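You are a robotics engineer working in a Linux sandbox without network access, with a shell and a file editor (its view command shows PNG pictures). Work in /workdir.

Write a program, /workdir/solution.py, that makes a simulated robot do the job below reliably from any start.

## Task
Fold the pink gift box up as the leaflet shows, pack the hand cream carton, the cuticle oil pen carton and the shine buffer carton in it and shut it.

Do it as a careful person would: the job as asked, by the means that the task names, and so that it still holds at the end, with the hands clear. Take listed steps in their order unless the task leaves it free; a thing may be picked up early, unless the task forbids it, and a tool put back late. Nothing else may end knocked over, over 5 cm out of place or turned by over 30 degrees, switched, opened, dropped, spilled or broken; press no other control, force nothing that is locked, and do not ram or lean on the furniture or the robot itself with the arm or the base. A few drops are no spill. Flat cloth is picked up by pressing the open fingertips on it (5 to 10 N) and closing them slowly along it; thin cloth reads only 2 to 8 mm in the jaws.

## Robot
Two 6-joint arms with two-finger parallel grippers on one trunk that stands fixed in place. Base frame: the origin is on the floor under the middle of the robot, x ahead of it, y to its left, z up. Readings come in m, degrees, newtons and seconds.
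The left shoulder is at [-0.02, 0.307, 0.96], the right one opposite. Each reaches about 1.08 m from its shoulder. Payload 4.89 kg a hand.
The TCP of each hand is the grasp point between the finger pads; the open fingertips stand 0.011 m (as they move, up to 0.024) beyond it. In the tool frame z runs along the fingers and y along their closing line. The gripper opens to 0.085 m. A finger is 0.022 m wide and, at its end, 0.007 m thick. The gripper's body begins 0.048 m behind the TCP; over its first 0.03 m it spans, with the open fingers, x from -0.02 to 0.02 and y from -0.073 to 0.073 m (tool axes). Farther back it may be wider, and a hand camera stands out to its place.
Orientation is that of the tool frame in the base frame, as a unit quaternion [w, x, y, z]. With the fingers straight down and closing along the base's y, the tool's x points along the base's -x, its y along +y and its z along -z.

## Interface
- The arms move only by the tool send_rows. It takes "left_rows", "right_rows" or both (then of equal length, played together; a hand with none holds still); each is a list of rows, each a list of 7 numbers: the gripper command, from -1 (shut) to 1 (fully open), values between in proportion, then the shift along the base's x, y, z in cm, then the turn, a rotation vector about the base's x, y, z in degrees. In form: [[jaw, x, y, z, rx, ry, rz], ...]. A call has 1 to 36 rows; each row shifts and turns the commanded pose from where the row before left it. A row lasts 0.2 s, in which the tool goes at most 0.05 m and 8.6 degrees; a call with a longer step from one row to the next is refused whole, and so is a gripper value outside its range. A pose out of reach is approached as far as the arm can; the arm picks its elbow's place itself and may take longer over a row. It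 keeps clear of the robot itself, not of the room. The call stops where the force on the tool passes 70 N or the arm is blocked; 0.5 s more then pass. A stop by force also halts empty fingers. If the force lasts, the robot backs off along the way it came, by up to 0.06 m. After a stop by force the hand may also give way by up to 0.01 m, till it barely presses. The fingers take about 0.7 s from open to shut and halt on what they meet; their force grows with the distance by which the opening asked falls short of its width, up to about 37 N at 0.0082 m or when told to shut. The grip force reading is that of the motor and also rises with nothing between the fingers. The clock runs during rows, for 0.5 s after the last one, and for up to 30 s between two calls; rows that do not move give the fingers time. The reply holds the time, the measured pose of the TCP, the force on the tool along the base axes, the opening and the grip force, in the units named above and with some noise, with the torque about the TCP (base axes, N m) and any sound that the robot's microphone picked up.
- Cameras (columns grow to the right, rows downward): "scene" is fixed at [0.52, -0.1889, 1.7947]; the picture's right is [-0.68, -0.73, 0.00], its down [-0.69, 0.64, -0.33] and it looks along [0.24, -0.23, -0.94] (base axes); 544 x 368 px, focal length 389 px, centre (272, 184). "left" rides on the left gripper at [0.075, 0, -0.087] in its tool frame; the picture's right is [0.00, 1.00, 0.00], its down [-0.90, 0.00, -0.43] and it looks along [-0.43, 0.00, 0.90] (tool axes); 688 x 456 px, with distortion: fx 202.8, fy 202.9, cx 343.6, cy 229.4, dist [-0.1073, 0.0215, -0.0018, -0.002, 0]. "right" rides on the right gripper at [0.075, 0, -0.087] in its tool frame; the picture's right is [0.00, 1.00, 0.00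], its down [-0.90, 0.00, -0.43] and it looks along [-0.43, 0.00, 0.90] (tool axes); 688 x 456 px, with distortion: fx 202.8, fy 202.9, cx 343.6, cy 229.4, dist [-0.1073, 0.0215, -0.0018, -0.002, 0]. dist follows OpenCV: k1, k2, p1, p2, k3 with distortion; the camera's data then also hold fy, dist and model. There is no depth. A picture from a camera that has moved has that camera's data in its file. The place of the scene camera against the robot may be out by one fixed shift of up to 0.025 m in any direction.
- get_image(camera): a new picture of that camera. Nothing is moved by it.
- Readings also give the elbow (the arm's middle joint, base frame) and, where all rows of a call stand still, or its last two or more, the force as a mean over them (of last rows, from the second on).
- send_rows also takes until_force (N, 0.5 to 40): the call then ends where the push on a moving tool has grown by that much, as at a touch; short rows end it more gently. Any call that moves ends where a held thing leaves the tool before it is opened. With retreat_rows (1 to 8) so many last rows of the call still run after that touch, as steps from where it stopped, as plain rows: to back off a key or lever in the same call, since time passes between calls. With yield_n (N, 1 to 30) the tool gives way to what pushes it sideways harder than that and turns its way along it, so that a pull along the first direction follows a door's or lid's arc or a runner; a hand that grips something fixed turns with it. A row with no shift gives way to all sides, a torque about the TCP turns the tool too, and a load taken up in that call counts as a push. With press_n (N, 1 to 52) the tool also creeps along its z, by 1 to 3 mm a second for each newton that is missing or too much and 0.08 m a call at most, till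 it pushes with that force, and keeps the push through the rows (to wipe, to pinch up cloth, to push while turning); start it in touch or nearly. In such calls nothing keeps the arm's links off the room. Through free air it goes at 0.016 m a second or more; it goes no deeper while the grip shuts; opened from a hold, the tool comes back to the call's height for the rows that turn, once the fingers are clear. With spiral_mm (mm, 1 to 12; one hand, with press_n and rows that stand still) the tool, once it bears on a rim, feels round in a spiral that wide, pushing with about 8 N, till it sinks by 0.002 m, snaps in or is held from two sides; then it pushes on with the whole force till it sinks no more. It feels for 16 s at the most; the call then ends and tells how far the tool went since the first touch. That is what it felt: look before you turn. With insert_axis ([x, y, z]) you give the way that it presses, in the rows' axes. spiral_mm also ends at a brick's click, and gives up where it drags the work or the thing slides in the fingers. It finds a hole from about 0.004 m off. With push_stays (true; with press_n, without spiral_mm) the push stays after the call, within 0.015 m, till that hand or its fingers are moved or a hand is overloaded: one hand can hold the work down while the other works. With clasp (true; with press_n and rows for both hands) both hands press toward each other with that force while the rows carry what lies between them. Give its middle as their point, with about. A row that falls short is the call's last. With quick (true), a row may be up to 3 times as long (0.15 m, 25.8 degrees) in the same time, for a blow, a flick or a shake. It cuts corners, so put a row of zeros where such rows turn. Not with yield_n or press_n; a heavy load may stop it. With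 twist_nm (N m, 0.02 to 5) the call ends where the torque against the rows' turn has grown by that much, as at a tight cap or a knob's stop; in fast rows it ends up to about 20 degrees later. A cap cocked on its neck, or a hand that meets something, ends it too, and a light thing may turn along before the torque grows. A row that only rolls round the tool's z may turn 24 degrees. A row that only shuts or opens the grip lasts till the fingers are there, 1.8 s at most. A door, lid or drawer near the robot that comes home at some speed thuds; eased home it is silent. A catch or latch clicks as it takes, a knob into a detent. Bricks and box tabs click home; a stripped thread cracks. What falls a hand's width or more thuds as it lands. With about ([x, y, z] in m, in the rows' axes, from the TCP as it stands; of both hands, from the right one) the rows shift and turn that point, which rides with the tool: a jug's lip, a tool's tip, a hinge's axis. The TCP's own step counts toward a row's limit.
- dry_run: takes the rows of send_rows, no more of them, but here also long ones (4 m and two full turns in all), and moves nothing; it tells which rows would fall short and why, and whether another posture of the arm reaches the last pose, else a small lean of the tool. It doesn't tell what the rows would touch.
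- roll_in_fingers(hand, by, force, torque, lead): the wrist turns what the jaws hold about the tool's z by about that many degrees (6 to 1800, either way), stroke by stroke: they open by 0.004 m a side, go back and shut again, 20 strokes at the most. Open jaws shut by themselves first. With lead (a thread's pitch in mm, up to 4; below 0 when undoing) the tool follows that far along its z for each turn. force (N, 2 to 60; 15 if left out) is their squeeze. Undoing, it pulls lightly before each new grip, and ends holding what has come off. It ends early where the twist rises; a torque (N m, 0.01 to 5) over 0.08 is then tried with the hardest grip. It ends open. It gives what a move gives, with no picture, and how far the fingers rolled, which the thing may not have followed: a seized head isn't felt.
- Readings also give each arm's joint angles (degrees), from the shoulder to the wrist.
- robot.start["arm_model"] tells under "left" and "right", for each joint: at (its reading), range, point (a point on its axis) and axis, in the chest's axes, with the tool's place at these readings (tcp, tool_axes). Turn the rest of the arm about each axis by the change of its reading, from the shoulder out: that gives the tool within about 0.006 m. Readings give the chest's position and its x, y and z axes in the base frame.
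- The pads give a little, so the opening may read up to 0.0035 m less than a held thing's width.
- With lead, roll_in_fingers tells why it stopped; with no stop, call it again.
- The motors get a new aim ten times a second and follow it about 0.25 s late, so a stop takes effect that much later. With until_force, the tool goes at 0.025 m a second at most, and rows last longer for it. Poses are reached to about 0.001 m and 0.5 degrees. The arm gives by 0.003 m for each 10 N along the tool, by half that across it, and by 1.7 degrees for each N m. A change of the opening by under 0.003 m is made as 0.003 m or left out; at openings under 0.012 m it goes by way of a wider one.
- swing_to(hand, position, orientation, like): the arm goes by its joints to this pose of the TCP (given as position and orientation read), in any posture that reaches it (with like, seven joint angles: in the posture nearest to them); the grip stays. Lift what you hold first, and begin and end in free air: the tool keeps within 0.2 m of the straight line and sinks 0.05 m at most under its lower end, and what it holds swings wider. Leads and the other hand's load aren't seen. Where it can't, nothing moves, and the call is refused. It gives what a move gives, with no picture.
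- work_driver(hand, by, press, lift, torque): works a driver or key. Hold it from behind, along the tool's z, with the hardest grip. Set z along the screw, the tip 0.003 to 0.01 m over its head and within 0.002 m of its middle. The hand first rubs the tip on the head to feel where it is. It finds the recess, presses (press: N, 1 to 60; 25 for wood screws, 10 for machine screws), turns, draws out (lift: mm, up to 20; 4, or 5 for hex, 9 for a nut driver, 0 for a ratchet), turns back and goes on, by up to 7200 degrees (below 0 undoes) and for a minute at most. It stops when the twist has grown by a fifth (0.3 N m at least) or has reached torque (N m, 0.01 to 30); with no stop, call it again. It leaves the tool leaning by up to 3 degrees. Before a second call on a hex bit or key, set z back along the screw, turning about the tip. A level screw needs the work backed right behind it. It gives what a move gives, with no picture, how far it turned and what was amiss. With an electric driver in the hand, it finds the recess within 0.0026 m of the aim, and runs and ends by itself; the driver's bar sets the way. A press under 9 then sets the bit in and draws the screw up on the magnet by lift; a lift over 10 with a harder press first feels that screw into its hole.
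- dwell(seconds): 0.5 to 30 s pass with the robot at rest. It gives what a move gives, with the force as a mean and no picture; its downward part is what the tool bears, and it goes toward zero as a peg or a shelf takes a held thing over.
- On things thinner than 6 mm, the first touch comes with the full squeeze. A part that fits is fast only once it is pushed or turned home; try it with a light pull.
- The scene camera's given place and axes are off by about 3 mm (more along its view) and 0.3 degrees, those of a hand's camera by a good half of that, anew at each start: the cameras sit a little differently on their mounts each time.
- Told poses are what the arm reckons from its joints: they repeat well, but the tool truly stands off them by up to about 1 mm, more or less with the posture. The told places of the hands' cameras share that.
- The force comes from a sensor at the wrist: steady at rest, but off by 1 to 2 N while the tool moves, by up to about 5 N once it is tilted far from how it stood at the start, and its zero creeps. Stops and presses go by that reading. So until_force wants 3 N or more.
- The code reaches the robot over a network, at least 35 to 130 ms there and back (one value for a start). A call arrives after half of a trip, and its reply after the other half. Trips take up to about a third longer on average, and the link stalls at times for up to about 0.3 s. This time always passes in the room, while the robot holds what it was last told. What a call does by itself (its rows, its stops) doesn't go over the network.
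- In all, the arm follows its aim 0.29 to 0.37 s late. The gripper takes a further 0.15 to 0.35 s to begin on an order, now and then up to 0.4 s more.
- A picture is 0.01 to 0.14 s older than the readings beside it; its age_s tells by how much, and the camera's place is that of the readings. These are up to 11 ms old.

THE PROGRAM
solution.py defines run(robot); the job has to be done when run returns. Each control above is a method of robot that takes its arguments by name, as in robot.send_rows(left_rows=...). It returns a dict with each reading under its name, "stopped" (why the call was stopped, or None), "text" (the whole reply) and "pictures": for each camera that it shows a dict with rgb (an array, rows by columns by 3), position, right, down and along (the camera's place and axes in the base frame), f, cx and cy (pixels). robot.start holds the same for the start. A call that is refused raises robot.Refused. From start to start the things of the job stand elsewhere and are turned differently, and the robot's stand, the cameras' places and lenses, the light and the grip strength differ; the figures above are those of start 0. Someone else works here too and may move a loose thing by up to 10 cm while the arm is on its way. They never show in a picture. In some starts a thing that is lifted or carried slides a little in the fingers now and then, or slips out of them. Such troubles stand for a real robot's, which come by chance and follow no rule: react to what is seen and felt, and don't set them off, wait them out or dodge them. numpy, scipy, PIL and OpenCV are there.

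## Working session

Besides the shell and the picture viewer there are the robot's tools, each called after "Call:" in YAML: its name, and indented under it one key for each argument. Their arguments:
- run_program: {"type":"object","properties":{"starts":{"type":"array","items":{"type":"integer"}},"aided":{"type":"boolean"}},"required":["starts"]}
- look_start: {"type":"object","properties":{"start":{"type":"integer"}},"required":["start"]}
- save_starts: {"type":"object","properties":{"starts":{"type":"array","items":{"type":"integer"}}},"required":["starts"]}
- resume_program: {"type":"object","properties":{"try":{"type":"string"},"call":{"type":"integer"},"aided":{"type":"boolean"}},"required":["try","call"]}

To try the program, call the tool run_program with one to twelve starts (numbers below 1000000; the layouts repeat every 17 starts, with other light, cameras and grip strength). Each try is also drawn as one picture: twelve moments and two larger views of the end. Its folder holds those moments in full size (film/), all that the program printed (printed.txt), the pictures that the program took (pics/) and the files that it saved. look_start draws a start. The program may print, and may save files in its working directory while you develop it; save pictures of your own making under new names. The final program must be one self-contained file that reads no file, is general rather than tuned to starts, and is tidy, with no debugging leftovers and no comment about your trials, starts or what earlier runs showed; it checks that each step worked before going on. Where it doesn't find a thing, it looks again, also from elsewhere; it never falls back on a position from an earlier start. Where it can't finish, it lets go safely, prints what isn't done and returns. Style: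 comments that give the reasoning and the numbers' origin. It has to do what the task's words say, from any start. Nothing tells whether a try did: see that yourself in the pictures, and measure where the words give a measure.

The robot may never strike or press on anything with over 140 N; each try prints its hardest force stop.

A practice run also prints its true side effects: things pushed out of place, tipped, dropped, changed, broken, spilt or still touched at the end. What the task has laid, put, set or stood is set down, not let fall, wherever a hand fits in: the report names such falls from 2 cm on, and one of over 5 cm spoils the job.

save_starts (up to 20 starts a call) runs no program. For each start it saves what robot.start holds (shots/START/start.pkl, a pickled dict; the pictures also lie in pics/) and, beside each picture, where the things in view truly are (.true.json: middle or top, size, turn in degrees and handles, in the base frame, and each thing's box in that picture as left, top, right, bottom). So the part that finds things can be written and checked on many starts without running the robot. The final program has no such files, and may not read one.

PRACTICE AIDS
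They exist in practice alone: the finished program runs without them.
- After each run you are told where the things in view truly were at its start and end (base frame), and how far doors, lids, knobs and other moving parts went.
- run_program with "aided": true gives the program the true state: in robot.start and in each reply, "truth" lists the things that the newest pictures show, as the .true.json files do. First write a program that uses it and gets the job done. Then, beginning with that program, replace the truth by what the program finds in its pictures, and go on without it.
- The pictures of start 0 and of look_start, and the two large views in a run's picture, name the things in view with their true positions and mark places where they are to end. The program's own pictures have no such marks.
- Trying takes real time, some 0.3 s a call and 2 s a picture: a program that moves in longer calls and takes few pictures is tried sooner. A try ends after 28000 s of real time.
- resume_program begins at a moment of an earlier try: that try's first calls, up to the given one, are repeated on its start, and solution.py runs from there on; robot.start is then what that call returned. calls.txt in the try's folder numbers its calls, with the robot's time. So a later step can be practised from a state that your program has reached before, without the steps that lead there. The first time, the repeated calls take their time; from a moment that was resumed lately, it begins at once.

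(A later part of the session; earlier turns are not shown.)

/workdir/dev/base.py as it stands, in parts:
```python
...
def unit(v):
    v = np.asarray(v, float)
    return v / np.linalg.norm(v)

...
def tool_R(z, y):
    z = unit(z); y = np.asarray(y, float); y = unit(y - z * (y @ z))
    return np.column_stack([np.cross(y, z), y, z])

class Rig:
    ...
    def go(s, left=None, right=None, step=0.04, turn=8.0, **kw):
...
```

Call:
run_program:
  starts: [2]
  aided: true

```text
start 2: the program ran to its end; ended at 12 s after 11 calls; force stops 0; side effects: none; picture: runs/002_start2/film.png
truly, at the start (base frame, m): pink gift box middle [0.765, -0.3, 0.759], turned -90.0 degrees; hand cream carton middle [0.697, -0.027, 0.767], turned 90.0 degrees; pink gift box inside top [0.769, -0.3, 0.761], turned -90.0 degrees; cuticle oil pen carton middle [0.905, -0.545, 0.766], turned -176.0 degrees; shine buffer carton middle [0.868, -0.681, 0.766], turned 173.0 degrees; pink gift box right front ear middle [0.684, -0.407, 0.759], turned to -0.0 degrees (shut 90.0, open 0.0); pink gift box left front ear middle [0.684, -0.193, 0.759], turned to -0.0 degrees (shut 90.0, open 0.0); pink gift box left inner wall middle [0.765, -0.114, 0.759], turned to -0.0 degrees (shut 90.0, open 0.0); pink gift box left wall top middle [0.765, -0.147, 0.759], turned to -0.0 degrees (shut 90.0, open 0.0); pink gift box left outer wall middle [0.765, -0.181, 0.759], turned to 0.0 degrees (shut 90.0, open 0.0); pink gift box right inner wall middle [0.765, -0.486, 0.759], turned to -0.0 degrees (shut 90.0, open 0.0); pink gift box right wall top middle [0.765, -0.453, 0.759], turned to -0.0 degrees (shut 90.0, open 0.0); pink gift box front wall middle [0.683, -0.3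, 0.759], turned to 0.0 degrees (shut 90.0, open 0.0); pink gift box right outer wall middle [0.765, -0.419, 0.759], turned to 0.0 degrees (shut 90.0, open 0.0); pink gift box left back ear middle [0.846, -0.193, 0.759], turned to 0.0 degrees (shut 90.0, open 0.0)
truly, at the end (base frame, m): pink gift box middle [0.765, -0.3, 0.759], turned -90.0 degrees; hand cream carton middle [0.697, -0.027, 0.767], turned 90.0 degrees; pink gift box inside top [0.769, -0.3, 0.761], turned -90.0 degrees; cuticle oil pen carton middle [0.905, -0.545, 0.766], turned -176.0 degrees; shine buffer carton middle [0.868, -0.681, 0.766], turned 173.0 degrees; pink gift box back wall middle [0.847, -0.3, 0.759], turned to -0.0 degrees (shut 90.0, open 0.0); pink gift box lid middle [0.927, -0.3, 0.759], turned to -0.0 degrees (shut 90.0, open 0.0); gift board middle [0.845, -0.3, 0.754], turned -90.0 degrees; pink gift box left lid wing middle [0.927, -0.201, 0.759], turned to 0.0 degrees (shut 90.0, open 0.0); pink gift box right lid wing middle [0.928, -0.399, 0.759], turned to 0.0 degrees (shut 90.0, open 0.0); pink gift box left back ear middle [0.846, -0.193, 0.759], turned to 0.0 degrees (shut 90.0, open 0.0); pink gift box right back ear middle [0.846, -0.407, 0.759], turned to 0.0 degrees (shut 90.0, open 0.0); pink gift box tuck flap middle [1.004, -0.3, 0.759], turned to -0.0 degrees (shut 90.0, open 0.0); pink gift box left outer wall middle [0.765, -0.181, 0.759], turned to 0.0 degrees (shut 90.0, open 0.0); pink gift box right outer wall middle [0.765, -0.419, 0.759], turned to 0.0 degrees (shut 90.0, open 0.0); pink gift box left wall top middle [0.765, -0.147, 0.759], turned to -0.0 degrees (shut 90.0, open 0.0)
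truly, parts that move: pink gift box right front ear turns from 90 (shut) to 0 (open) degrees: -0 at the start, -0 to -0 on the way, -0 at the end; pink gift box left front ear turns from 90 (shut) to 0 (open) degrees: -0 at the start, -0 to -0 on the way, -0 at the end; pink gift box left inner wall turns from 90 (shut) to 0 (open) degrees: -0 at the start, -0 to -0 on the way, -0 at the end; pink gift box left wall top turns from 90 (shut) to 0 (open) degrees: -0 at the start, -0 to -0 on the way, -0 at the end; pink gift box left outer wall turns from 90 (shut) to 0 (open) degrees: 0 at the start, 0 to 0 on the way, 0 at the end; pink gift box right inner wall turns from 90 (shut) to 0 (open) degrees: -0 at the start, -0 to -0 on the way, -0 at the end; pink gift box right wall top turns from 90 (shut) to 0 (open) degrees: -0 at the start, -0 to -0 on the way, -0 at the end; pink gift box front wall turns from 90 (shut) to 0 (open) degrees: 0 at the start, 0 to 0 on the way, 0 at the end
0.0}
{'name': 'cuticle oil pen carton', 'centre': [0.905, -0.545, 0.766], 'size': [0.12, 0.022, 0.017], 'yaw': -176.0, 'tilt': 0, 'foot_top_z': [0.758, 0.775]}
{'name': 'shine buffer carton', 'centre': [0.868, -0.681, 0.766], 'size': [0.092, 0.028, 0.017], 'yaw': 173.0, 'tilt': 0, 'foot_top_z': [0.758, 0.775]}
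{'name': 'pink gift box back wall', 'centre': [0.847, -0.3, 0.759], 'moves': 'turns', 'axis': [0.0, -1.0, 0.0], 'pivot': [0.817, -0.3, 0.759], 'now': -0.0, 'shut_open': [90.0, 0.0]}
{'name': 'pink gift box lid', 'centre': [0.927, -0.3, 0.759], 'moves': 'turns', 'axis': [0.0, -1.0, 0.0], 'pivot': [0.878, -0.3, 0.759], 'now': -0.0, 'shut_open': [90.0, 0.0]}
{'name': 'gift board', 'centre': [0.845, -0.3, 0.754], 'size': [0.78, 0.42, 0.008], 'yaw': -90.0, 'tilt': 0, 'foot_top_z': [0.75, 0.758]}
{'name': 'pink gift box left lid wing', 'centre': [0.927, -0.201, 0.759], 'handles': [[0.937, -0.179, 0.759]], 'moves': 'turns', 'axis': [1.0, 0.0, 0.0], 'pivot': [0.926, -0.223, 0.759], 'now': 0.0, 'shut_open': [90.0, 0.0]}
{'name': 'pink gift box right lid wing', 'centre': [0.928, -0.399, 0.759], 'handles': [[0.937, -0.421, 0.759]], 'moves': 'turns', 'axis': [-1.0, 0.0, 0.0], 'pivot': [0.926, -0.377, 0.759], 'now': 0.0, 'shut_open': [90.0, 0.0]}
{'name': 'pink gift box left back ear', 'centre': [0.846, -0.193, 0.759], 'handles': [[0.842, -0.176, 0.759]], 'moves': 'turns', 'axis': [1.0, 0.0, 0.0], 'pivot': [0.848, -0.215, 0.759], 'now': 0.0, 'shut_open': [90.0, 0.0]}
{'name': 'pink gift box right back ear', 'centre': [0.846, -0.407, 0.759], 'handles': [[0.842, -0.424, 0.759]], 'moves': 'turns', 'axis': [-1.0, 0.0, 0.0], 'pivot': [0.848, -0.385, 0.759], 'now': 0.0, 'shut_open': [90.0, 0.0]}
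{'name': 'pink gift box tuck flap', 'centre': [1.004, -0.3, 0.759], 'handles': [[1.023, -0.3, 0.759]], 'moves': 'turns', 'axis': [0.0, -1.0, 0.0], 'pivot': [0.977, -0.3, 0.759], 'now': -0.0, 'shut_open': [90.0, 0.0]}
{'name': 'pink gift box left outer wall', 'centre': [0.765, -0.181, 0.759], 'moves': 'turns', 'axis': [1.0, 0.0, 0.0], 'pivot': [0.765, -0.212, 0.759], 'now': 0.0, 'shut_open': [90.0, 0.0]}
{'name': 'pink gift box right outer wall', 'centre': [0.765, -0.419, 0.759], 'moves': 'turns', 'axis': [-1.0, 0.0, 0.0], 'pivot': [0.765, -0.388, 0.759], 'now': 0.0, 'shut_open': [90.0, 0.0]}
{'name': 'pink gift box left wall top', 'centre': [0.765, -0.147, 0.759], 'moves': 'turns', 'axis': [1.0, 0.0, 0.0], 'pivot': [0.765, -0.151, 0.759], 'now': -0.0, 'shut_open': [90.0, 0.0]}
```

```bash
cd /workdir; ls -R runs/002_start2 | head -60; head -c 3000 runs/002_start2/printed.txt; cat runs/002_start2/calls.txt
```

```text
runs/002_start2:
calls.txt
film
film.png
pics
printed.txt
solution.py

runs/002_start2/film:
00_0s.png
01_0s.png
02_7s.png
03_7s.png
04_7s.png
05_7s.png
06_12s.png
07_12s.png
08_12s.png
09_12s.png
10_12s.png
11_12s.png

runs/002_start2/pics:
000_left.json
000_left.png
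000_right.json
000_right.png
000_scene.json
000_scene.png
002_right.json
002_right.png
004_right.json
004_right.png
007_right.json
007_right.png
009_right.json
009_right.png
011_right.json
011_right.png
012_scene.json
012_scene.png
['pink gift box', 'hand cream carton', 'pink gift box inside', 'cuticle oil pen carton', 'shine buffer carton', 'pink gift box right front ear', 'pink gift box left front ear', 'pink gift box left inner wall', 'pink gift box left wall top', 'pink gift box left outer wall', 'pink gift box right inner wall', 'pink gift box right wall top', 'pink gift box front wall', 'pink gift box right outer wall', 'pink gift box left back ear']
1.7993743419647217
t: 2.9
left_position: [0.5604, -0.0106, 1.0482]
left_orientation: [0.0, 0.0, 1.0, 0.0]
left_force: [-0.1, -0.8, 0.3]
left_moment: [0.12, -0.02, 0.01]
left_finger_gap: 0.0851
left_grasp_force: 0.1
left_joint angles: [29.0, 22.1, 0.0, 77.3, 99.3, 90.0, 29.0]
left_elbow: [0.1959, 0.336, 1.354]
right_position: [0.7994, -0.2994, 1.0803]
right_orientation: [0.688, 0.001, 0.725, 0.001]
right_force: [-2.1, -4.9, 4.2]
right_moment: [0.13, 0.6, 0.69]
right_finger_gap: 0.0851
right_grasp_force: 0.0
right_joint angles: [-1.6, 36.0, 0.0, 106.4, 229.5, 88.4, 0.1]
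right_elbow: [0.3099, -0.4201, 1.3041]
right joints allow a turn about the tool's z of: [170.0, -170.0]
chest position: [0.0002, 0.0001, 0.96]
chest axes: [[1.0, 0.0001, -0.0001], [-0.0001, 1.0, -0.0001], [0.0001, 0.0001, 1.0]]
dict_keys(['stopped', 'text', 't', 'left_position', 'left_orientation', 'left_force', 'left_moment', 'left_finger_gap', 'left_grasp_force', 'left_joint angles', 'left_elbow', 'right_position', 'right_orientation', 'right_force', 'right_moment', 'right_finger_gap', 'right_grasp_force', 'right_joint angles', 'right_elbow', "right joints allow a turn about the tool's z of", 'chest position', 'chest axes', 'truth', 'pictures']) dict_keys([])
taken
dict_keys(['stopped', 'text', 'taken', 'truth', 'pictures'])
{'name': 'pink gift box', 'centre': [0.765, -0.3, 0.759], 'size': [0.176, 0.103, 0.003], 'yaw': -90.0, 'tilt': 0, 'foot_top_z': [0.758, 0.761]}
{'name': 'hand cream carton', 'centre': [0.697, -0.027, 0.767], 'size': [0.105, 0.03, 0.018], 'yaw': 90.0, 'tilt': 0, 'foot_top_z': [0.758, 0.776]}
{'name': 'pink gift box inside', 'top': [0.769, -0.3, 0.761], 'size': [0.132, 0.076], 'yaw': -90.0}
{'name': 'cuticle oil pen carton', 'centre': [0.905, -0.545, 0.766], 'size': [0.12, 0.022, 0.017], 'yaw': -176.0, 'tilt': 0, 'foot_top_z': [0.758, 0.775]}
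{'name': 'shine buffer carton', 'centre': [0.868, -0.681, 0.766], 'size': [0.092, 0.028, 0.017], 'yaw': 173.0, 'tilt': 0, 'foot_top_z': [0.758, 0.775]}
{'name': 'pink gift box back wall', 'centre': [0.847, -0.3, 0.759], 'moves': 'turns', 'axis': [0.0, -1.0, 0.0], 'pivot': [0.817, -0.3, 0.759], 'now': -0.0, 'shut_open': [90.0, 0.0]}
{'name': 'pink gift box lid', 'centre': [0.927, -0.3, 0.759], 'moves': 'turns', 'axis': [0.0, -1.0, 0.0], 'pivot': [0.878, -0.3, 0.759], 'now': -0.0, 'shut_open': [90.0, 0.0]}
{'name': 'gift board', 'centre': [0.845, -0.3, 0.754], 'size': [0.78, 0.42, 0.008], 'yaw': -90.0, 'tilt': 0, 'foot_top_z': [0.75, 0.758]}
{'name': 'pink gift box left lid wing', 'centre': [0.927, -01 2.9 s send_rows
2 3.0 s get_image
3 4.8 s send_rows
4 4.8 s get_image
5 7.3 s send_rows
6 7.3 s get_image
7 10.6 s send_rows
8 10.6 s get_image
9 12.0 s send_rows
10 12.1 s get_image
11 12.1 s get_image
```

View /workdir/runs/002_start2/film.png

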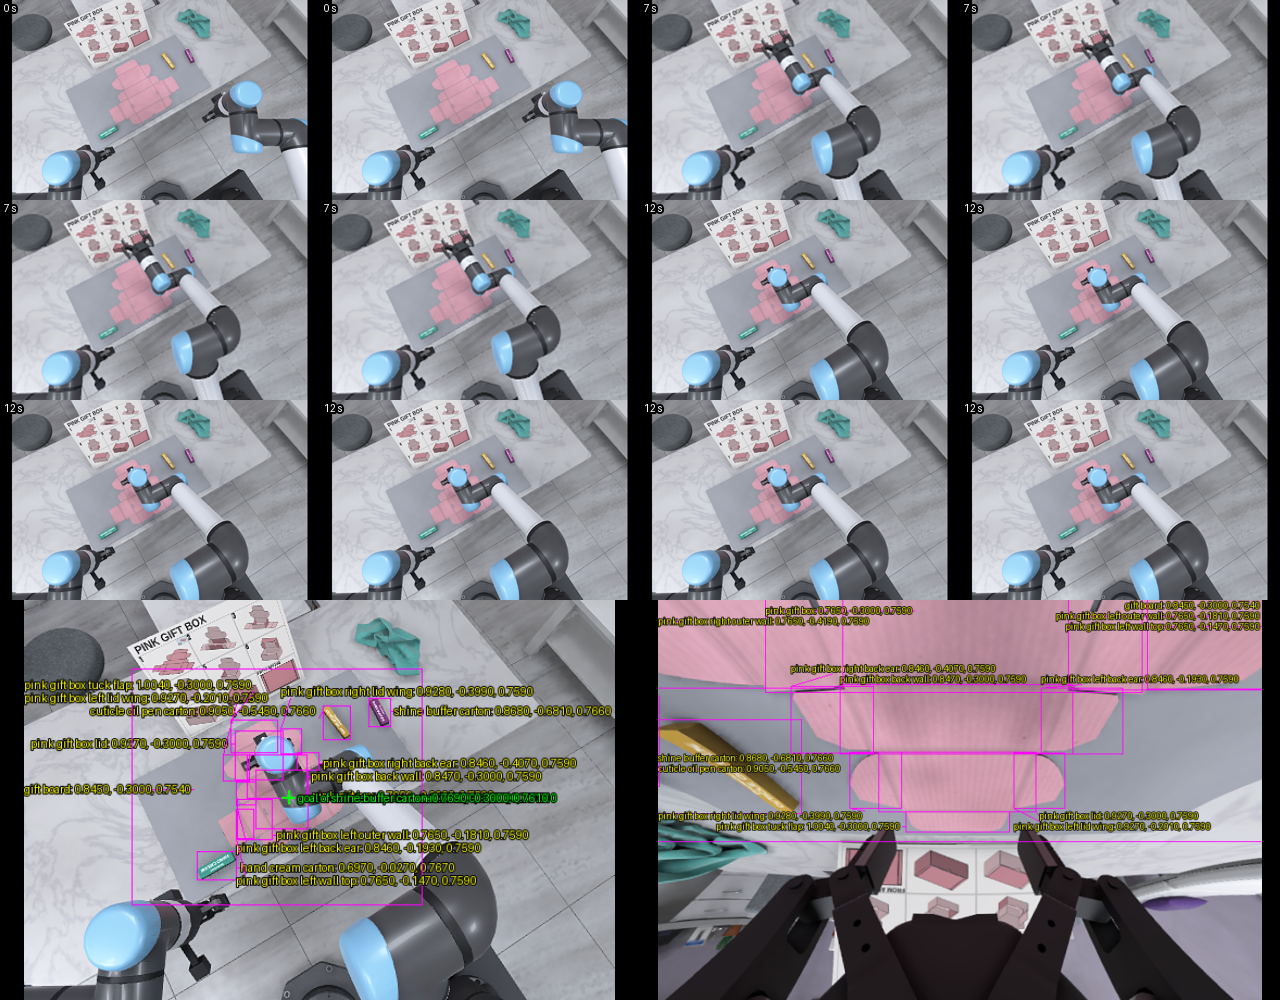

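```bash
cd /workdir; python3 -c "
import cv2,numpy as np
P='runs/002_start2/pics/'
ims=[cv2.imread(P+f) for f in ['002_right.png','004_right.png','007_right.png','009_right.png']]
ims=[cv2.rotate(i,cv2.ROTATE_180) for i in ims]
cv2.imwrite('/tmp/a.png',np.vstack([np.hstack(ims[:2]),np.hstack(ims[2:])]))
"
```

```text
(no output)
```

View /tmp/a.png

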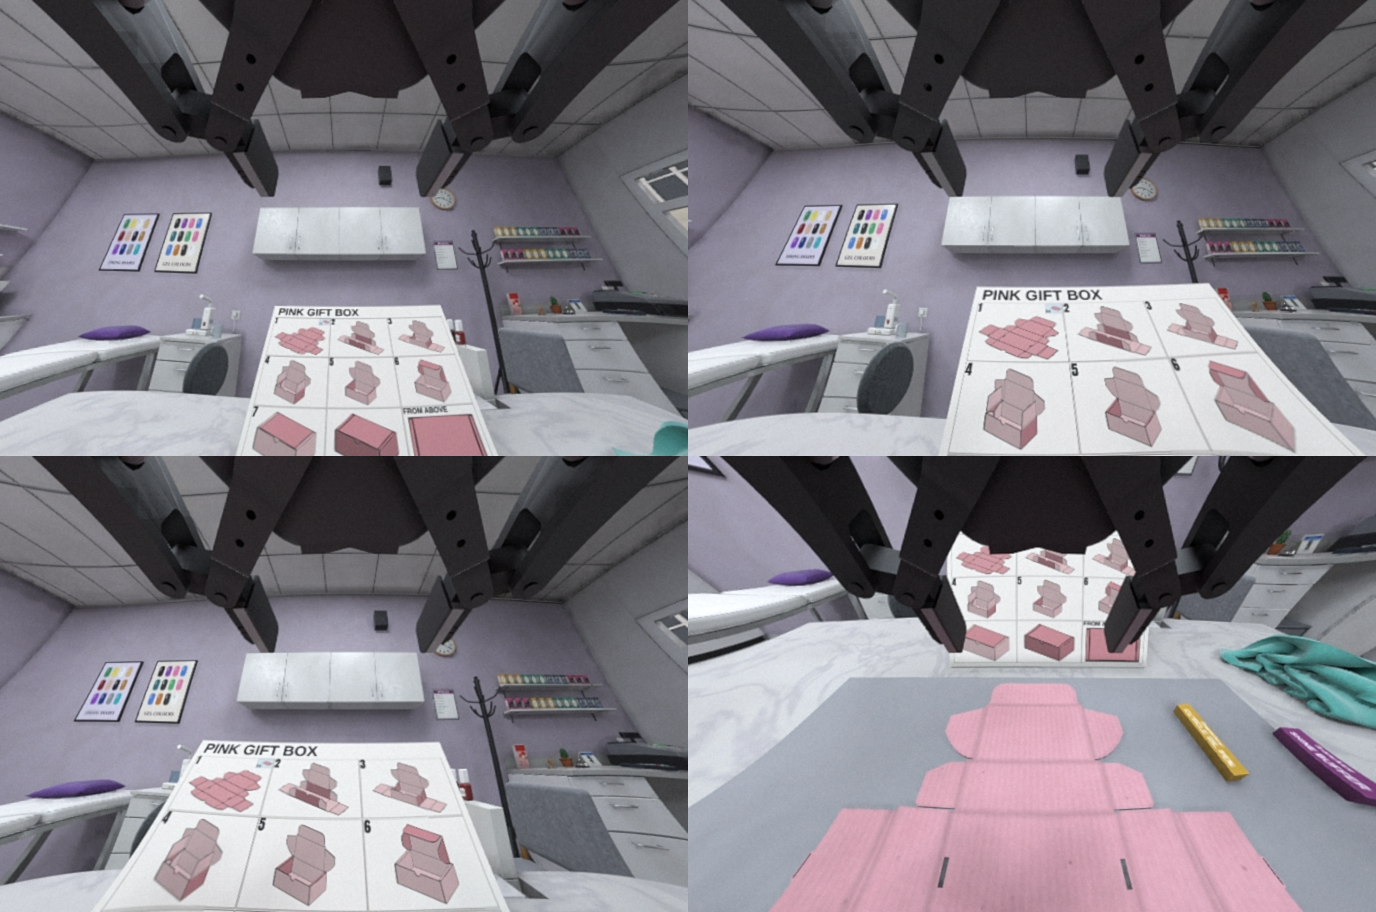

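```bash
cd /workdir; python3 -c "
import cv2,numpy as np
P='runs/002_start2/pics/'
a=cv2.rotate(cv2.imread(P+'007_right.png'),cv2.ROTATE_180)[275:456,130:500]
b=cv2.rotate(cv2.imread(P+'004_right.png'),cv2.ROTATE_180)[275:456,240:610]
cv2.imwrite('/tmp/a.png',cv2.resize(np.vstack([a,b]),None,fx=3.6,fy=3.6,interpolation=cv2.INTER_CUBIC))
"
```

```text
(no output)
```

View /tmp/a.png

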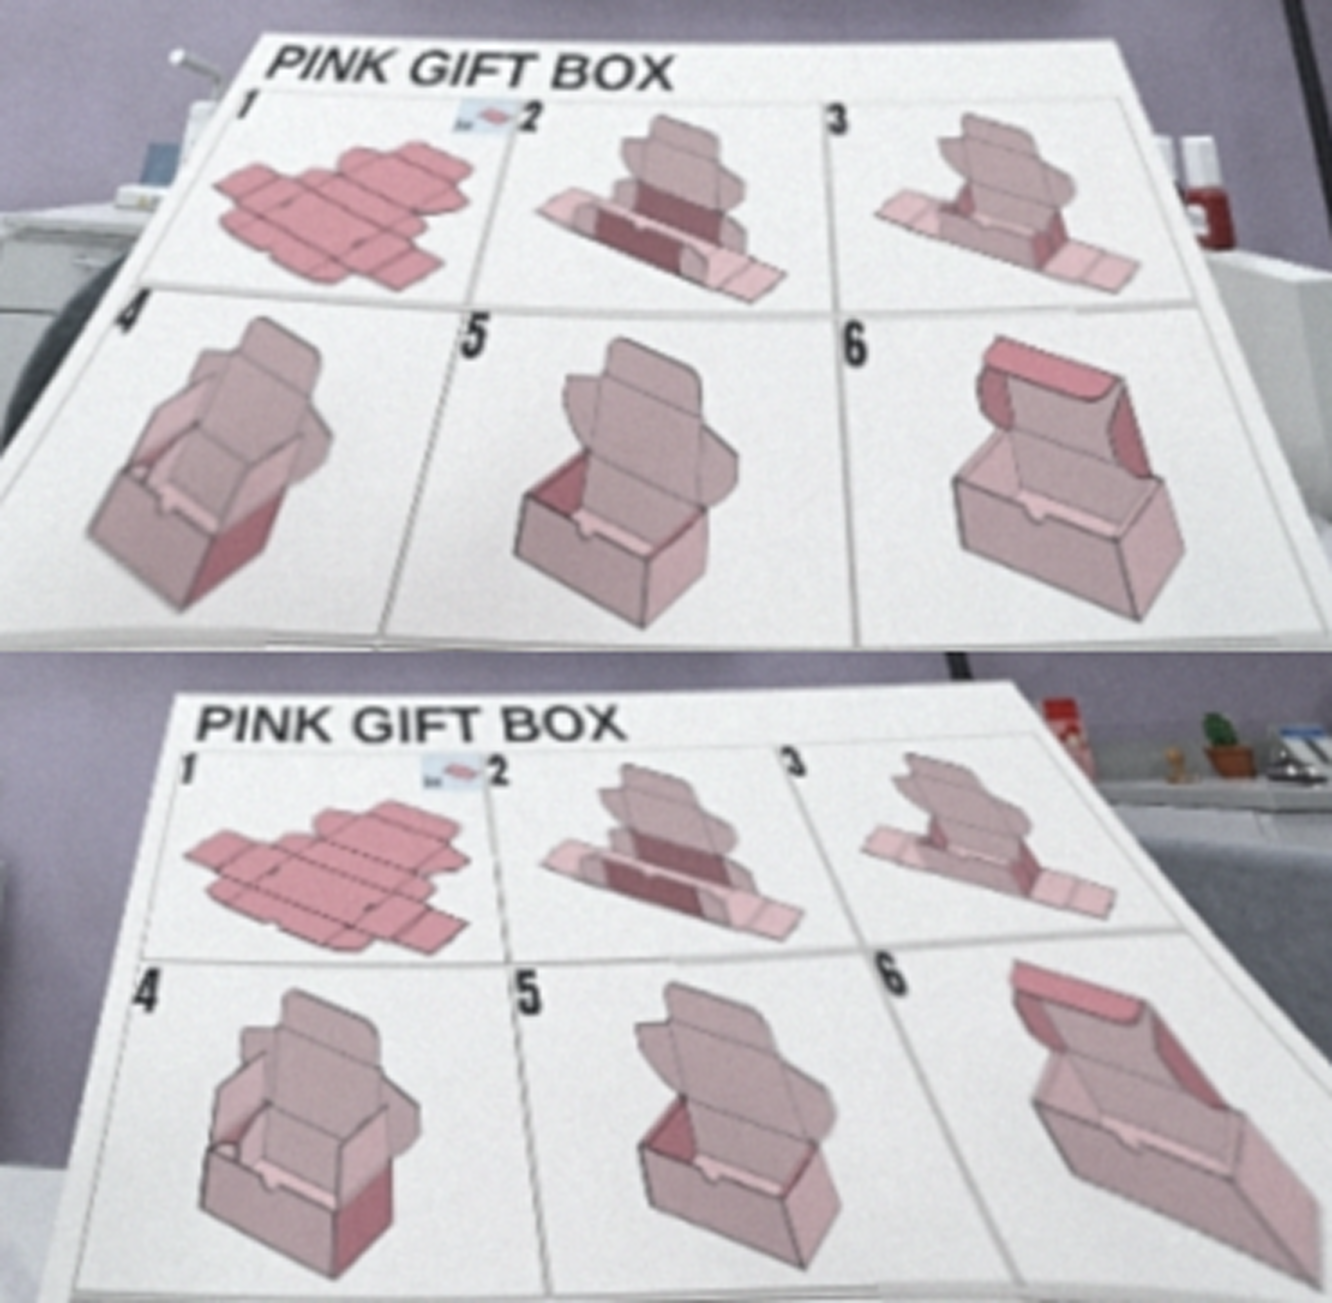

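```bash
cd /workdir; pip list 2>/dev/null | head -30; which gcc g++ cc; cat > dev/dbg.py <<'EOF'

SHORT = {'front wall':'F','back wall':'B','lid':'LID','tuck flap':'T','left front ear':'lfe','right front ear':'rfe','left back ear':'lbe','right back ear':'rbe',
 'left outer wall':'lo','left wall top':'lt','left inner wall':'li','right outer wall':'ro','right wall top':'rt','right inner wall':'ri','left lid wing':'lw','right lid wing':'rw'}
def tr(r):
    out = []
    T = {t['name']: t for t in r.get('truth', [])}
    b = T.get('pink gift box')
    if b: out.append('box %s %s t%s' % (b['centre'], b['yaw'], b['tilt']))
    for n, k in SHORT.items():
        t = T.get('pink gift box ' + n)
        if t and abs(t['now']) > 0.5: out.append('%s=%g' % (k, t['now']))
    return ' '.join(out)
def show(tag, r):
    s = tag
    if 'left_force' in r:
        s += ' L%s R%s' % (r['left_force'], r['right_force'])
    print(s, tr(r), r['stopped'] or '')
EOF
cat > dev/e2.py <<'EOF'
def run(robot):
    g = Rig(robot)
    zl = unit([0.2, -0.55, -0.8]); RL = tool_R(zl, [0, -1, 0.5])
    RR = tool_R([0, 0.2, -1], [-1, 0, 0]); RR = tool_R([0, 0, -1], [-1, 0, 0]); zr = RR[:, 2]
    tipL = np.array([0.775, -0.24, 0.761])
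    r = g.go(left=[(tipL - zl * 0.024 + [0, 0, 0.12], RL, 0.0), (tipL - zl * 0.024 + [0, 0, 0.015], RL, 0.0)],
             right=[([0.64, -0.35, 0.9], RR, 0.0), ([0.642, -0.35, 0.795], RR, 0.0)])
    print(r['text']); show('above', r)
    r = robot.dwell(seconds=0.5); show('dwell', r)
    r = g.go(left=[(g.p['left'] + [0, 0, -0.025], None)], step=0.002, until_force=10); print(r['text'])
    r = g.go(right=[(g.p['right'] + [0, 0, -0.02], None)], step=0.002, until_force=3); print(r['text'])
    r = robot.dwell(seconds=0.5); show('dwell', r); print(r['left_position'], r['right_position'])
    for c in ('scene', 'left', 'right'): robot.get_image(camera=c)
EOF
cat dev/base.py dev/dbg.py dev/e2.py > solution.py
```

```text
which: no gcc in (/usr/local/sbin:/usr/local/bin:/usr/sbin:/usr/bin:/sbin:/bin)
which: no g++ in (/usr/local/sbin:/usr/local/bin:/usr/sbin:/usr/bin:/sbin:/bin)
which: no cc in (/usr/local/sbin:/usr/local/bin:/usr/sbin:/usr/bin:/sbin:/bin)
```

Call:
run_program:
  starts: [2]
  aided: true

```text
start 2: the program ran to its end; ended at 14 s after 8 calls; force stops 0; side effects: gift board is still touched; gift is still touched; picture: runs/003_start2/film.png
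truly, at the start (base frame, m): pink gift box middle [0.765, -0.3, 0.759], turned -90.0 degrees; hand cream carton middle [0.697, -0.027, 0.767], turned 90.0 degrees; pink gift box inside top [0.769, -0.3, 0.761], turned -90.0 degrees; cuticle oil pen carton middle [0.905, -0.545, 0.766], turned -176.0 degrees; shine buffer carton middle [0.868, -0.681, 0.766], turned 173.0 degrees; pink gift box right front ear middle [0.684, -0.407, 0.759], turned to -0.0 degrees (shut 90.0, open 0.0); pink gift box left front ear middle [0.684, -0.193, 0.759], turned to -0.0 degrees (shut 90.0, open 0.0); pink gift box left inner wall middle [0.765, -0.114, 0.759], turned to -0.0 degrees (shut 90.0, open 0.0); pink gift box left wall top middle [0.765, -0.147, 0.759], turned to -0.0 degrees (shut 90.0, open 0.0); pink gift box left outer wall middle [0.765, -0.181, 0.759], turned to 0.0 degrees (shut 90.0, open 0.0); pink gift box right inner wall middle [0.765, -0.486, 0.759], turned to -0.0 degrees (shut 90.0, open 0.0); pink gift box right wall top middle [0.765, -0.453, 0.759], turned to -0.0 degrees (shut 90.0, open 0.0); pink gift box front wall middle [0.683, -0.3, 0.759], turned to 0.0 degrees (shut 90.0, open 0.0); pink gift box right outer wall middle [0.765, -0.419, 0.759], turned to 0.0 degrees (shut 90.0, open 0.0); pink gift box left back ear middle [0.846, -0.193, 0.759], turned to 0.0 degrees (shut 90.0, open 0.0)
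truly, at the end (base frame, m): pink gift box middle [0.765, -0.3, 0.759], turned -90.0 degrees; hand cream carton middle [0.697, -0.027, 0.767], turned 90.0 degrees; pink gift box inside top [0.769, -0.3, 0.761], turned -90.0 degrees; cuticle oil pen carton middle [0.905, -0.545, 0.766], turned -176.0 degrees; shine buffer carton middle [0.868, -0.681, 0.766], turned 173.0 degrees; pink gift box left outer wall middle [0.765, -0.181, 0.759], turned to 0.0 degrees (shut 90.0, open 0.0); pink gift box front wall middle [0.683, -0.3, 0.759], turned to 0.0 degrees (shut 90.0, open 0.0); pink gift box right front ear middle [0.684, -0.407, 0.759], turned to -0.0 degrees (shut 90.0, open 0.0); pink gift box left wall top middle [0.765, -0.147, 0.76], turned to -0.0 degrees (shut 90.0, open 0.0); pink gift box left back ear middle [0.846, -0.193, 0.759], turned to 0.0 degrees (shut 90.0, open 0.0); pink gift box left front ear middle [0.684, -0.193, 0.759], turned to 0.0 degrees (shut 90.0, open 0.0); gift board middle [0.845, -0.3, 0.754], turned -90.0 degrees; pink gift box back wall middle [0.847, -0.3, 0.759], turned to -0.0 degrees (shut 90.0, open 0.0); pink gift box left inner wall middle [0.765, -0.114, 0.76], turned to -0.0 degrees (shut 90.0, open 0.0); pink gift box right outer wall middle [0.765, -0.419, 0.759], turned to 0.0 degrees (shut 90.0, open 0.0); pink gift box left lid wing middle [0.927, -0.201, 0.759], turned to 0.0 degrees (shut 90.0, open 0.0)
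truly, parts that move: pink gift box right front ear turns from 90 (shut) to 0 (open) degrees: -0 at the start, -0 to -0 on the way, -0 at the end; pink gift box left front ear turns from 90 (shut) to 0 (open) degrees: -0 at the start, -0 to -0 on the way, 0 at the end; pink gift box left inner wall turns from 90 (shut) to 0 (open) degrees: -0 at the start, -0 to -0 on the way, -0 at the end; pink gift box left wall top turns from 90 (shut) to 0 (open) degrees: -0 at the start, -0 to -0 on the way, -0 at the end; pink gift box left outer wall turns from 90 (shut) to 0 (open) degrees: 0 at the start, 0 to 0 on the way, 0 at the end; pink gift box right inner wall turns from 90 (shut) to 0 (open) degrees: -0 at the start, -0 to -0 on the way, -0 at the end; pink gift box right wall top turns from 90 (shut) to 0 (open) degrees: -0 at the start, -0 to -0 on the way, -0 at the end; pink gift box front wall turns from 90 (shut) to 0 (open) degrees: 0 at the start, 0 to 0 on the way, 0 at the end
0, 0.0, 1.0]]
above L[0.6, 0.6, 0.5] R[0.2, -0.7, 0.6] box [0.765, -0.3, 0.759] -90.0 t0 
dwell L[0.4, 0.5, 0.8] R[0.3, -0.1, 0.1] box [0.765, -0.3, 0.759] -90.0 t0 
STOPPED stopped in row 12 (left hand): the force on the tool changed by as much as was asked; the commanded pose now lies on the row's line, as far along as the tool got
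t: 10.0
left_position: [0.7701, -0.2266, 0.7837]
left_orientation: [0.293, 0.95, 0.017, 0.101]
left_force: [0.3, 0.1, 3.3]
left_moment: [-0.05, 0.13, -0.08]
left_finger_gap: 0.0
left_grasp_force: 30.7
left_joint angles: [28.6, 68.0, 0.0, 50.6, 147.4, 67.1, -143.4]
left_elbow: [0.4029, 0.2249, 1.119]
right_position: [0.6415, -0.3497, 0.796]
right_orientation: [0.002, -0.706, 0.708, 0.001]
right_force: [0.2, -0.4, 0.3]
right_moment: [0.04, 0.05, 0.04]
right_finger_gap: 0.0
right_grasp_force: 30.7
right_joint angles: [-6.4, 29.4, 0.0, 108.9, 138.4, 89.8, -96.3]
right_elbow: [0.268, -0.4361, 1.3299]
left joints allow a turn about the tool's z of: [30.0, -310.0]
chest position: [-0.0, 0.0, 0.96]
chest axes: [[1.0, 0.0, 0.0001], [0.0, 1.0, 0.0], [-0.0001, 0.0, 1.0]]
stopped in row 12 (left hand): the force on the tool changed by as much as was asked; the commanded pose now lies on the row's line, as far along as the tool got
STOPPED stopped in row 10 (right hand): the force on the tool changed by as much as was asked; the commanded pose now lies on the row's line, as far along as the tool got
t: 12.6
left_position: [0.7701, -0.2266, 0.784]
left_orientation: [0.292, 0.951, 0.017, 0.101]
left_force: [1.1, -0.2, 1.8]
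left_moment: [-0.05, 0.08, -0.09]
left_finger_gap: 0.0
left_grasp_force: 30.7
left_joint angles: [28.6, 68.0, 0.0, 50.6, 147.3, 67.2, -143.4]
left_elbow: [0.4029, 0.2249, 1.119]
right_position: [0.6413, -0.3497, 0.7824]
right_orientation: [0.001, -0.706, 0.708, 0.0]
right_force: [0.2, -0.3, 0.4]
right_moment: [0.09, 0.05, 0.02]
right_finger_gap: 0.0
right_grasp_force: 30.3
right_joint angles: [-6.4, 30.8, 0.0, 109.3, 140.2, 89.8, -96.3]
right_elbow: [0.2771, -0.4371, 1.325]
right joints allow a turn about the tool's z of: [270.0, -70.0]
chest position: [0.0001, 0.0, 0.96]
chest axes: [[1.0, 0.0, 0.0], [0.0, 1.0, 0.0], [0.0, 0.0, 1.0]]
stopped in row 10 (right hand): the force on the tool changed by as much as was asked; the commanded pose now lies on the row's line, as far along as the tool got
dwell L[1.0, -0.3, 1.9] R[-0.2, -0.3, 0.1] box [0.765, -0.3, 0.759] -90.0 t0 
[0.7701, -0.2266, 0.7841] [0.6413, -0.3498, 0.7824]
```

```bash
cd /workdir; cat > dev/mont.py <<'EOF'
import sys,glob,cv2,numpy as np,os
# mont.py RUN [cols] [scale] names...
run=sorted(glob.glob('/workdir/runs/%s*'%sys.argv[1]))[-1] if sys.argv[1]!='-' else sorted(glob.glob('/workdir/runs/*'))[-1]
cols=int(sys.argv[2]); sc=float(sys.argv[3])
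fs=[]
for p in sys.argv[4:]:
    if ':' in p:
        p,a,b=p.split(':'); l=[f for f in sorted(glob.glob(run+'/pics/'+p+'.png')) if not os.path.basename(f).startswith('000')]; fs+=l[int(a or 0):int(b) if b else None]
    else: fs+=sorted(glob.glob(run+'/pics/'+p+'.png'))+sorted(glob.glob(run+'/'+p+'.png'))
ims=[]
for f in fs:
    im=cv2.imread(f)
    if os.environ.get('ROT') and 'scene' not in f: im=cv2.rotate(im,cv2.ROTATE_180)
    if os.environ.get('CROP') and 'scene' in f:
        x0,y0,x1,y1=map(int,os.environ['CROP'].split(',')); im=im[y0:y1,x0:x1]
    im=cv2.resize(im,(int(688*sc),int(456*sc)),interpolation=cv2.INTER_CUBIC if sc>=0.8 else cv2.INTER_AREA)
    cv2.putText(im,os.path.basename(f)[:-4],(4,16),0,0.5,(0,255,255),1); ims.append(im)
while len(ims)%cols: ims.append(ims[0]*0)
cv2.imwrite('/tmp/a.png',np.vstack([np.hstack(ims[i:i+cols]) for i in range(0,len(ims),cols)])); print(run,len(fs))
EOF
python3 dev/mont.py - 2 1 '*:0:'; cat runs/003*/calls.txt; python3 -c "import mujoco" ; python3 -c "import matplotlib"; python3 -c "import numba"
```

```text
/workdir/runs/003_start2 3
1 5.9 s send_rows
2 7.0 s dwell
3 10.0 s send_rows
4 12.6 s send_rows
5 13.7 s dwell
6 13.8 s get_image
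7 13.9 s get_image
8 14.0 s get_imageTraceback (most recent call last):
  File "<string>", line 1, in <module>
    import matplotlib
ModuleNotFoundError: No module named 'matplotlib'
Traceback (most recent call last):
  File "<string>", line 1, in <module>
    import numba
ModuleNotFoundError: No module named 'numba'
```

View /tmp/a.png

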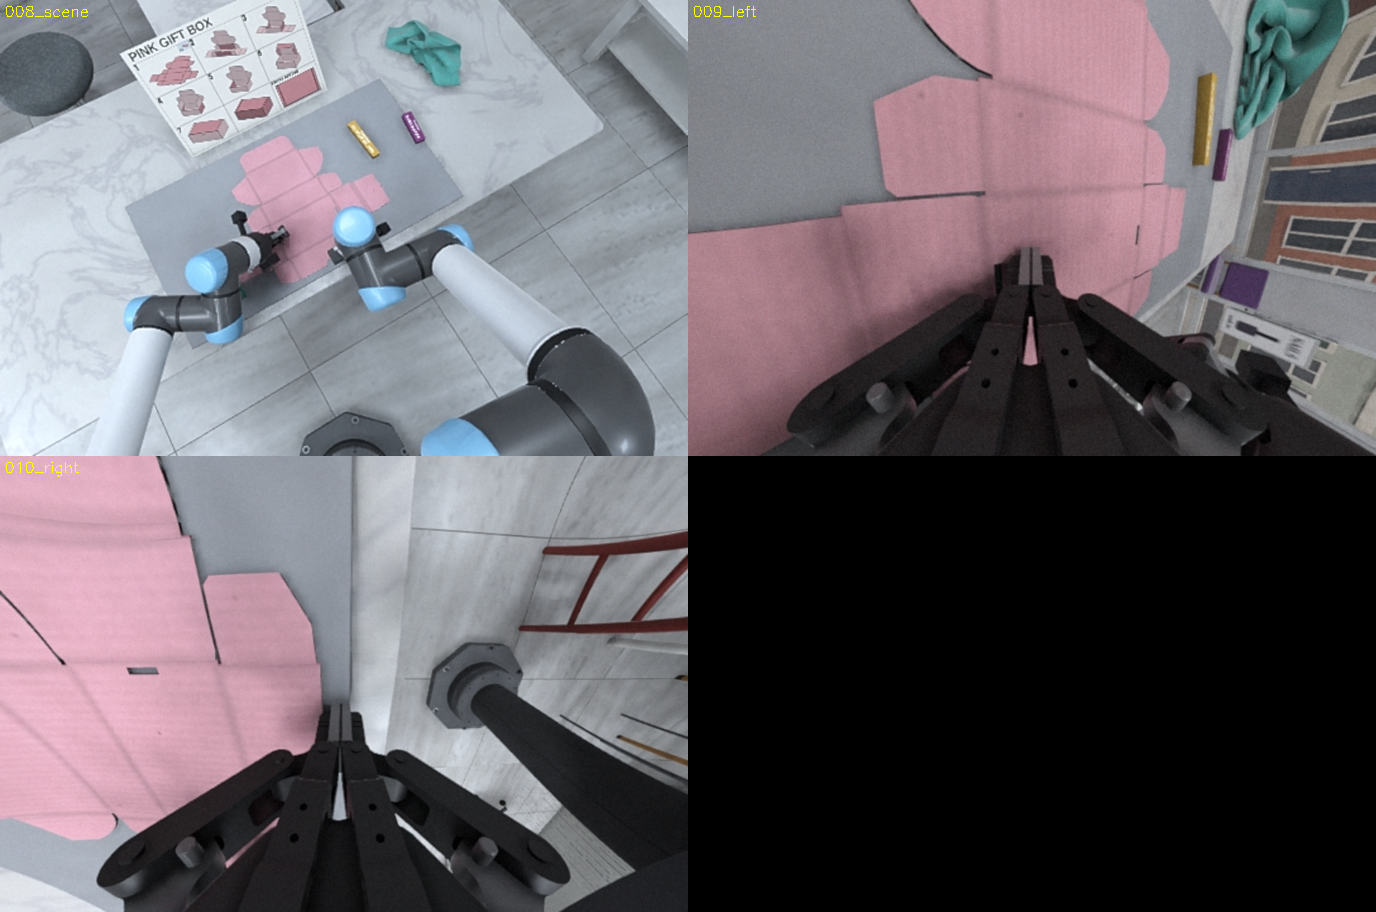

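```bash
cd /workdir; python3 -c "import mujoco; print(mujoco.__version__)"; cat > dev/e3.py <<'EOF'
def run(robot):
    g = Rig(robot)
    r = g.go(left=[(g.p['left'] + [0, 0, -0.004], None)], step=0.002); show('press', r)
    r = g.go(right=[(g.p['right'] + [0, 0, 0.0004], None)]);
    r = g.go(right=[(g.p['right'] + [0.015, 0, 0], None)], step=0.001, until_force=3); show('edge', r); print(r['right_position'])
    r = robot.get_image(camera='right')
    p0 = g.p['right'].copy()
    L = 0.060
    def at(deg, inter):
        a = math.radians(deg)
        return p0 + [L - (L - inter) * math.cos(a), 0, (L - inter) * math.sin(a)]
    for d in (0, 5, 10, 20, 30):
        r = g.go(right=[(at(d, 0.001), None)], step=0.002); show('arc %d' % d, r)
    r = robot.get_image(camera='right')
    for top in (45, 60, 75, 90, 105, 120):
        # flat side of the finger pushes the wall
        zt = 0.7824 + 0.022
        x = lambda d: (0.7135 - 0.06 * math.cos(math.radians(d)) - 0.0085) if d <= 90 else 0.7135 - 0.0085 + 0.024 * math.tan(math.radians(d - 90))
        r = g.go(right=[([x(top), -0.35, zt], None)], step=0.004)
        r = robot.dwell(seconds=0.5); show('push %d' % top, r)
        if top in (60, 120): r = robot.get_image(camera='right')
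        r = g.go(right=[([0.64, -0.35, zt], None)], step=0.01); show('  free', r)
        r = robot.dwell(seconds=3); show('  free+3', r)
    r = robot.dwell(seconds=30); show('  free+30', r)
    r = robot.get_image(camera='right')
EOF
cat dev/base.py dev/dbg.py dev/e3.py > solution.py
```

```text
3.10.0
```

Call:
resume_program:
  try: "003_start2"
  call: 5
  aided: true

```text
start 2: the program ran to its end; ended at 116 s after 38 calls; force stops 0; side effects: gift is still touched; picture: runs/004_start2/film.png
truly, at the start (base frame, m): pink gift box middle [0.765, -0.3, 0.759], turned -90.0 degrees; hand cream carton middle [0.697, -0.027, 0.767], turned 90.0 degrees; pink gift box inside top [0.769, -0.3, 0.761], turned -90.0 degrees; cuticle oil pen carton middle [0.905, -0.545, 0.766], turned -176.0 degrees; shine buffer carton middle [0.868, -0.681, 0.766], turned 173.0 degrees; pink gift box right front ear middle [0.684, -0.407, 0.759], turned to -0.0 degrees (shut 90.0, open 0.0); pink gift box left front ear middle [0.684, -0.193, 0.759], turned to -0.0 degrees (shut 90.0, open 0.0); pink gift box left inner wall middle [0.765, -0.114, 0.759], turned to -0.0 degrees (shut 90.0, open 0.0); pink gift box left wall top middle [0.765, -0.147, 0.759], turned to -0.0 degrees (shut 90.0, open 0.0); pink gift box left outer wall middle [0.765, -0.181, 0.759], turned to 0.0 degrees (shut 90.0, open 0.0); pink gift box right inner wall middle [0.765, -0.486, 0.759], turned to -0.0 degrees (shut 90.0, open 0.0); pink gift box right wall top middle [0.765, -0.453, 0.759], turned to -0.0 degrees (shut 90.0, open 0.0); pink gift box front wall middle [0.683, -0.3, 0.759], turned to 0.0 degrees (shut 90.0, open 0.0); pink gift box right outer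 wall middle [0.765, -0.419, 0.759], turned to 0.0 degrees (shut 90.0, open 0.0); pink gift box left back ear middle [0.846, -0.193, 0.759], turned to 0.0 degrees (shut 90.0, open 0.0)
truly, at the end (base frame, m): pink gift box middle [0.765, -0.3, 0.759], turned -90.0 degrees; hand cream carton middle [0.697, -0.027, 0.767], turned 90.0 degrees; pink gift box inside top [0.769, -0.3, 0.761], turned -90.0 degrees; cuticle oil pen carton middle [0.905, -0.545, 0.766], turned -176.0 degrees; shine buffer carton middle [0.868, -0.681, 0.766], turned 173.0 degrees; pink gift box left outer wall middle [0.765, -0.181, 0.759], turned to 0.0 degrees (shut 90.0, open 0.0); pink gift box front wall middle [0.683, -0.3, 0.759], turned to 0.0 degrees (shut 90.0, open 0.0); pink gift box left wall top middle [0.765, -0.147, 0.759], turned to -0.0 degrees (shut 90.0, open 0.0); pink gift box right front ear middle [0.684, -0.407, 0.759], turned to -0.0 degrees (shut 90.0, open 0.0); pink gift box left back ear middle [0.846, -0.192, 0.759], turned to 0.0 degrees (shut 90.0, open 0.0); pink gift box left front ear middle [0.684, -0.192, 0.759], turned to 0.0 degrees (shut 90.0, open 0.0); gift board middle [0.845, -0.3, 0.754], turned -90.0 degrees; pink gift box back wall middle [0.847, -0.3, 0.759], turned to -0.0 degrees (shut 90.0, open 0.0); pink gift box left inner wall middle [0.765, -0.114, 0.759], turned to 0.0 degrees (shut 90.0, open 0.0); pink gift box right outer wall middle [0.765, -0.419, 0.759], turned to -0.0 degrees (shut 90.0, open 0.0); pink gift box left lid wing middle [0.927, -0.201, 0.759], turned to 0.0 degrees (shut 90.0, open 0.0)
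truly, parts that move: pink gift box right front ear turns from 90 (shut) to 0 (open) degrees: -0 at the start, -0 to -0 on the way, -0 at the end; pink gift box left front ear turns from 90 (shut) to 0 (open) degrees: -0 at the start, -0 to -0 on the way, 0 at the end; pink gift box left inner wall turns from 90 (shut) to 0 (open) degrees: -0 at the start, -0 to -0 on the way, 0 at the end; pink gift box left wall top turns from 90 (shut) to 0 (open) degrees: -0 at the start, -0 to -0 on the way, -0 at the end; pink gift box left outer wall turns from 90 (shut) to 0 (open) degrees: 0 at the start, 0 to 0 on the way, 0 at the end; pink gift box right inner wall turns from 90 (shut) to 0 (open) degrees: -0 at the start, -0 to -0 on the way, -0 at the end; pink gift box right wall top turns from 90 (shut) to 0 (open) degrees: -0 at the start, -0 to -0 on the way, -0 at the end; pink gift box front wall turns from 90 (shut) to 0 (open) degrees: 0 at the start, 0 to 0 on the way, 0 at the end
press L[0.6, 0.2, 6.6] R[0.3, -0.7, 0.2] box [0.765, -0.3, 0.759] -90.0 t0 
STOPPED stopped in row 9 (right hand): the force on the tool changed by as much as was asked; the commanded pose now lies on the row's line, as far along as the tool got
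edge L[1.0, -0.3, 2.5] R[1.4, 0.1, 2.3] box [0.765, -0.3, 0.759] -90.0 t0 stopped in row 9 (right hand): the force on the tool changed by as much as was asked; the commanded pose now lies on the row's line, as far along as the tool got
[0.648, -0.3495, 0.7842]
arc 0 L[1.4, -0.3, 2.3] R[-1.1, 0.2, 3.1] box [0.765, -0.3, 0.759] -90.0 t0 
arc 5 L[0.9, -0.2, 2.8] R[0.4, -0.5, -0.2] box [0.765, -0.3, 0.759] -90.0 t0 
arc 10 L[1.0, -0.4, 2.7] R[0.2, -0.1, -0.1] box [0.765, -0.3, 0.759] -90.0 t0 
arc 20 L[0.5, 0.1, 3.1] R[0.5, -0.3, 0.4] box [0.765, -0.3, 0.759] -90.0 t0 
arc 30 L[1.1, -0.2, 2.5] R[0.6, 0.3, 0.2] box [0.765, -0.3, 0.759] -90.0 t0 
push 45 L[1.0, 0.1, 2.6] R[0.1, 0.0, 0.5] box [0.765, -0.3, 0.759] -90.0 t0 
  free L[1.3, -0.1, 2.5] R[0.2, -0.4, 0.1] box [0.765, -0.3, 0.759] -90.0 t0 
  free+3 L[0.5, 0.1, 2.6] R[0.3, -0.2, -0.1] box [0.765, -0.3, 0.759] -90.0 t0 
push 60 L[0.9, -0.3, 2.9] R[-0.1, -0.1, -0.5] box [0.765, -0.3, 0.759] -90.0 t0 
  free L[1.0, -0.1, 3.0] R[0.3, -0.3, 0.1] box [0.765, -0.3, 0.759] -90.0 t0 
  free+3 L[1.0, -0.1, 2.6] R[0.9, -0.1, 0.5] box [0.765, -0.3, 0.759] -90.0 t0 
push 75 L[0.7, -0.4, 2.7] R[-0.3, -0.6, 0.3] box [0.765, -0.3, 0.759] -90.0 t0 
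  free L[0.7, 0.0, 2.8] R[1.1, -0.1, -0.1] box [0.765, -0.3, 0.759] -90.0 t0 
  free+3 L[0.8, 0.0, 2.8] R[0.8, 0.1, 0.0] box [0.765, -0.3, 0.759] -90.0 t0 
push 90 L[0.9, -0.1, 2.8] R[-0.3, 0.0, 0.2] box [0.765, -0.3, 0.759] -90.0 t0 
  free L[0.5, 0.5, 2.9] R[0.2, -0.1, 0.3] box [0.765, -0.3, 0.759] -90.0 t0 
  free+3 L[1.0, 0.0, 2.5] R[0.0, -0.4, 0.3] box [0.765, -0.3, 0.759] -90.0 t0 
push 105 L[0.8, 0.0, 2.7] R[0.0, 0.0, 0.1] box [0.765, -0.3, 0.759] -90.0 t0 
  free L[0.7, 0.1, 2.4] R[0.3, 0.1, 0.4] box [0.765, -0.3, 0.759] -90.0 t0 
  free+3 L[1.0, -0.1, 2.6] R[0.4, -0.1, 0.1] box [0.765, -0.3, 0.759] -90.0 t0 
push 120 L[1.0, -0.1, 2.6] R[-0.3, -0.4, 0.3] box [0.765, -0.3, 0.759] -90.0 t0 
  free L[0.8, 0.2, 2.5] R[0.8, -0.2, -0.1] box [0.765, -0.3, 0.759] -90.0 t0 
  free+3 L[0.7, -0.3, 2.8] R[1.2, -0.3, 0.0] box [0.765, -0.3, 0.759] -90.0 t0 
  free+30 L[0.7, 0.1, 2.9] R[0.7, 0.1, 0.0] box [0.765, -0.3, 0.759] -90.0 t0
```

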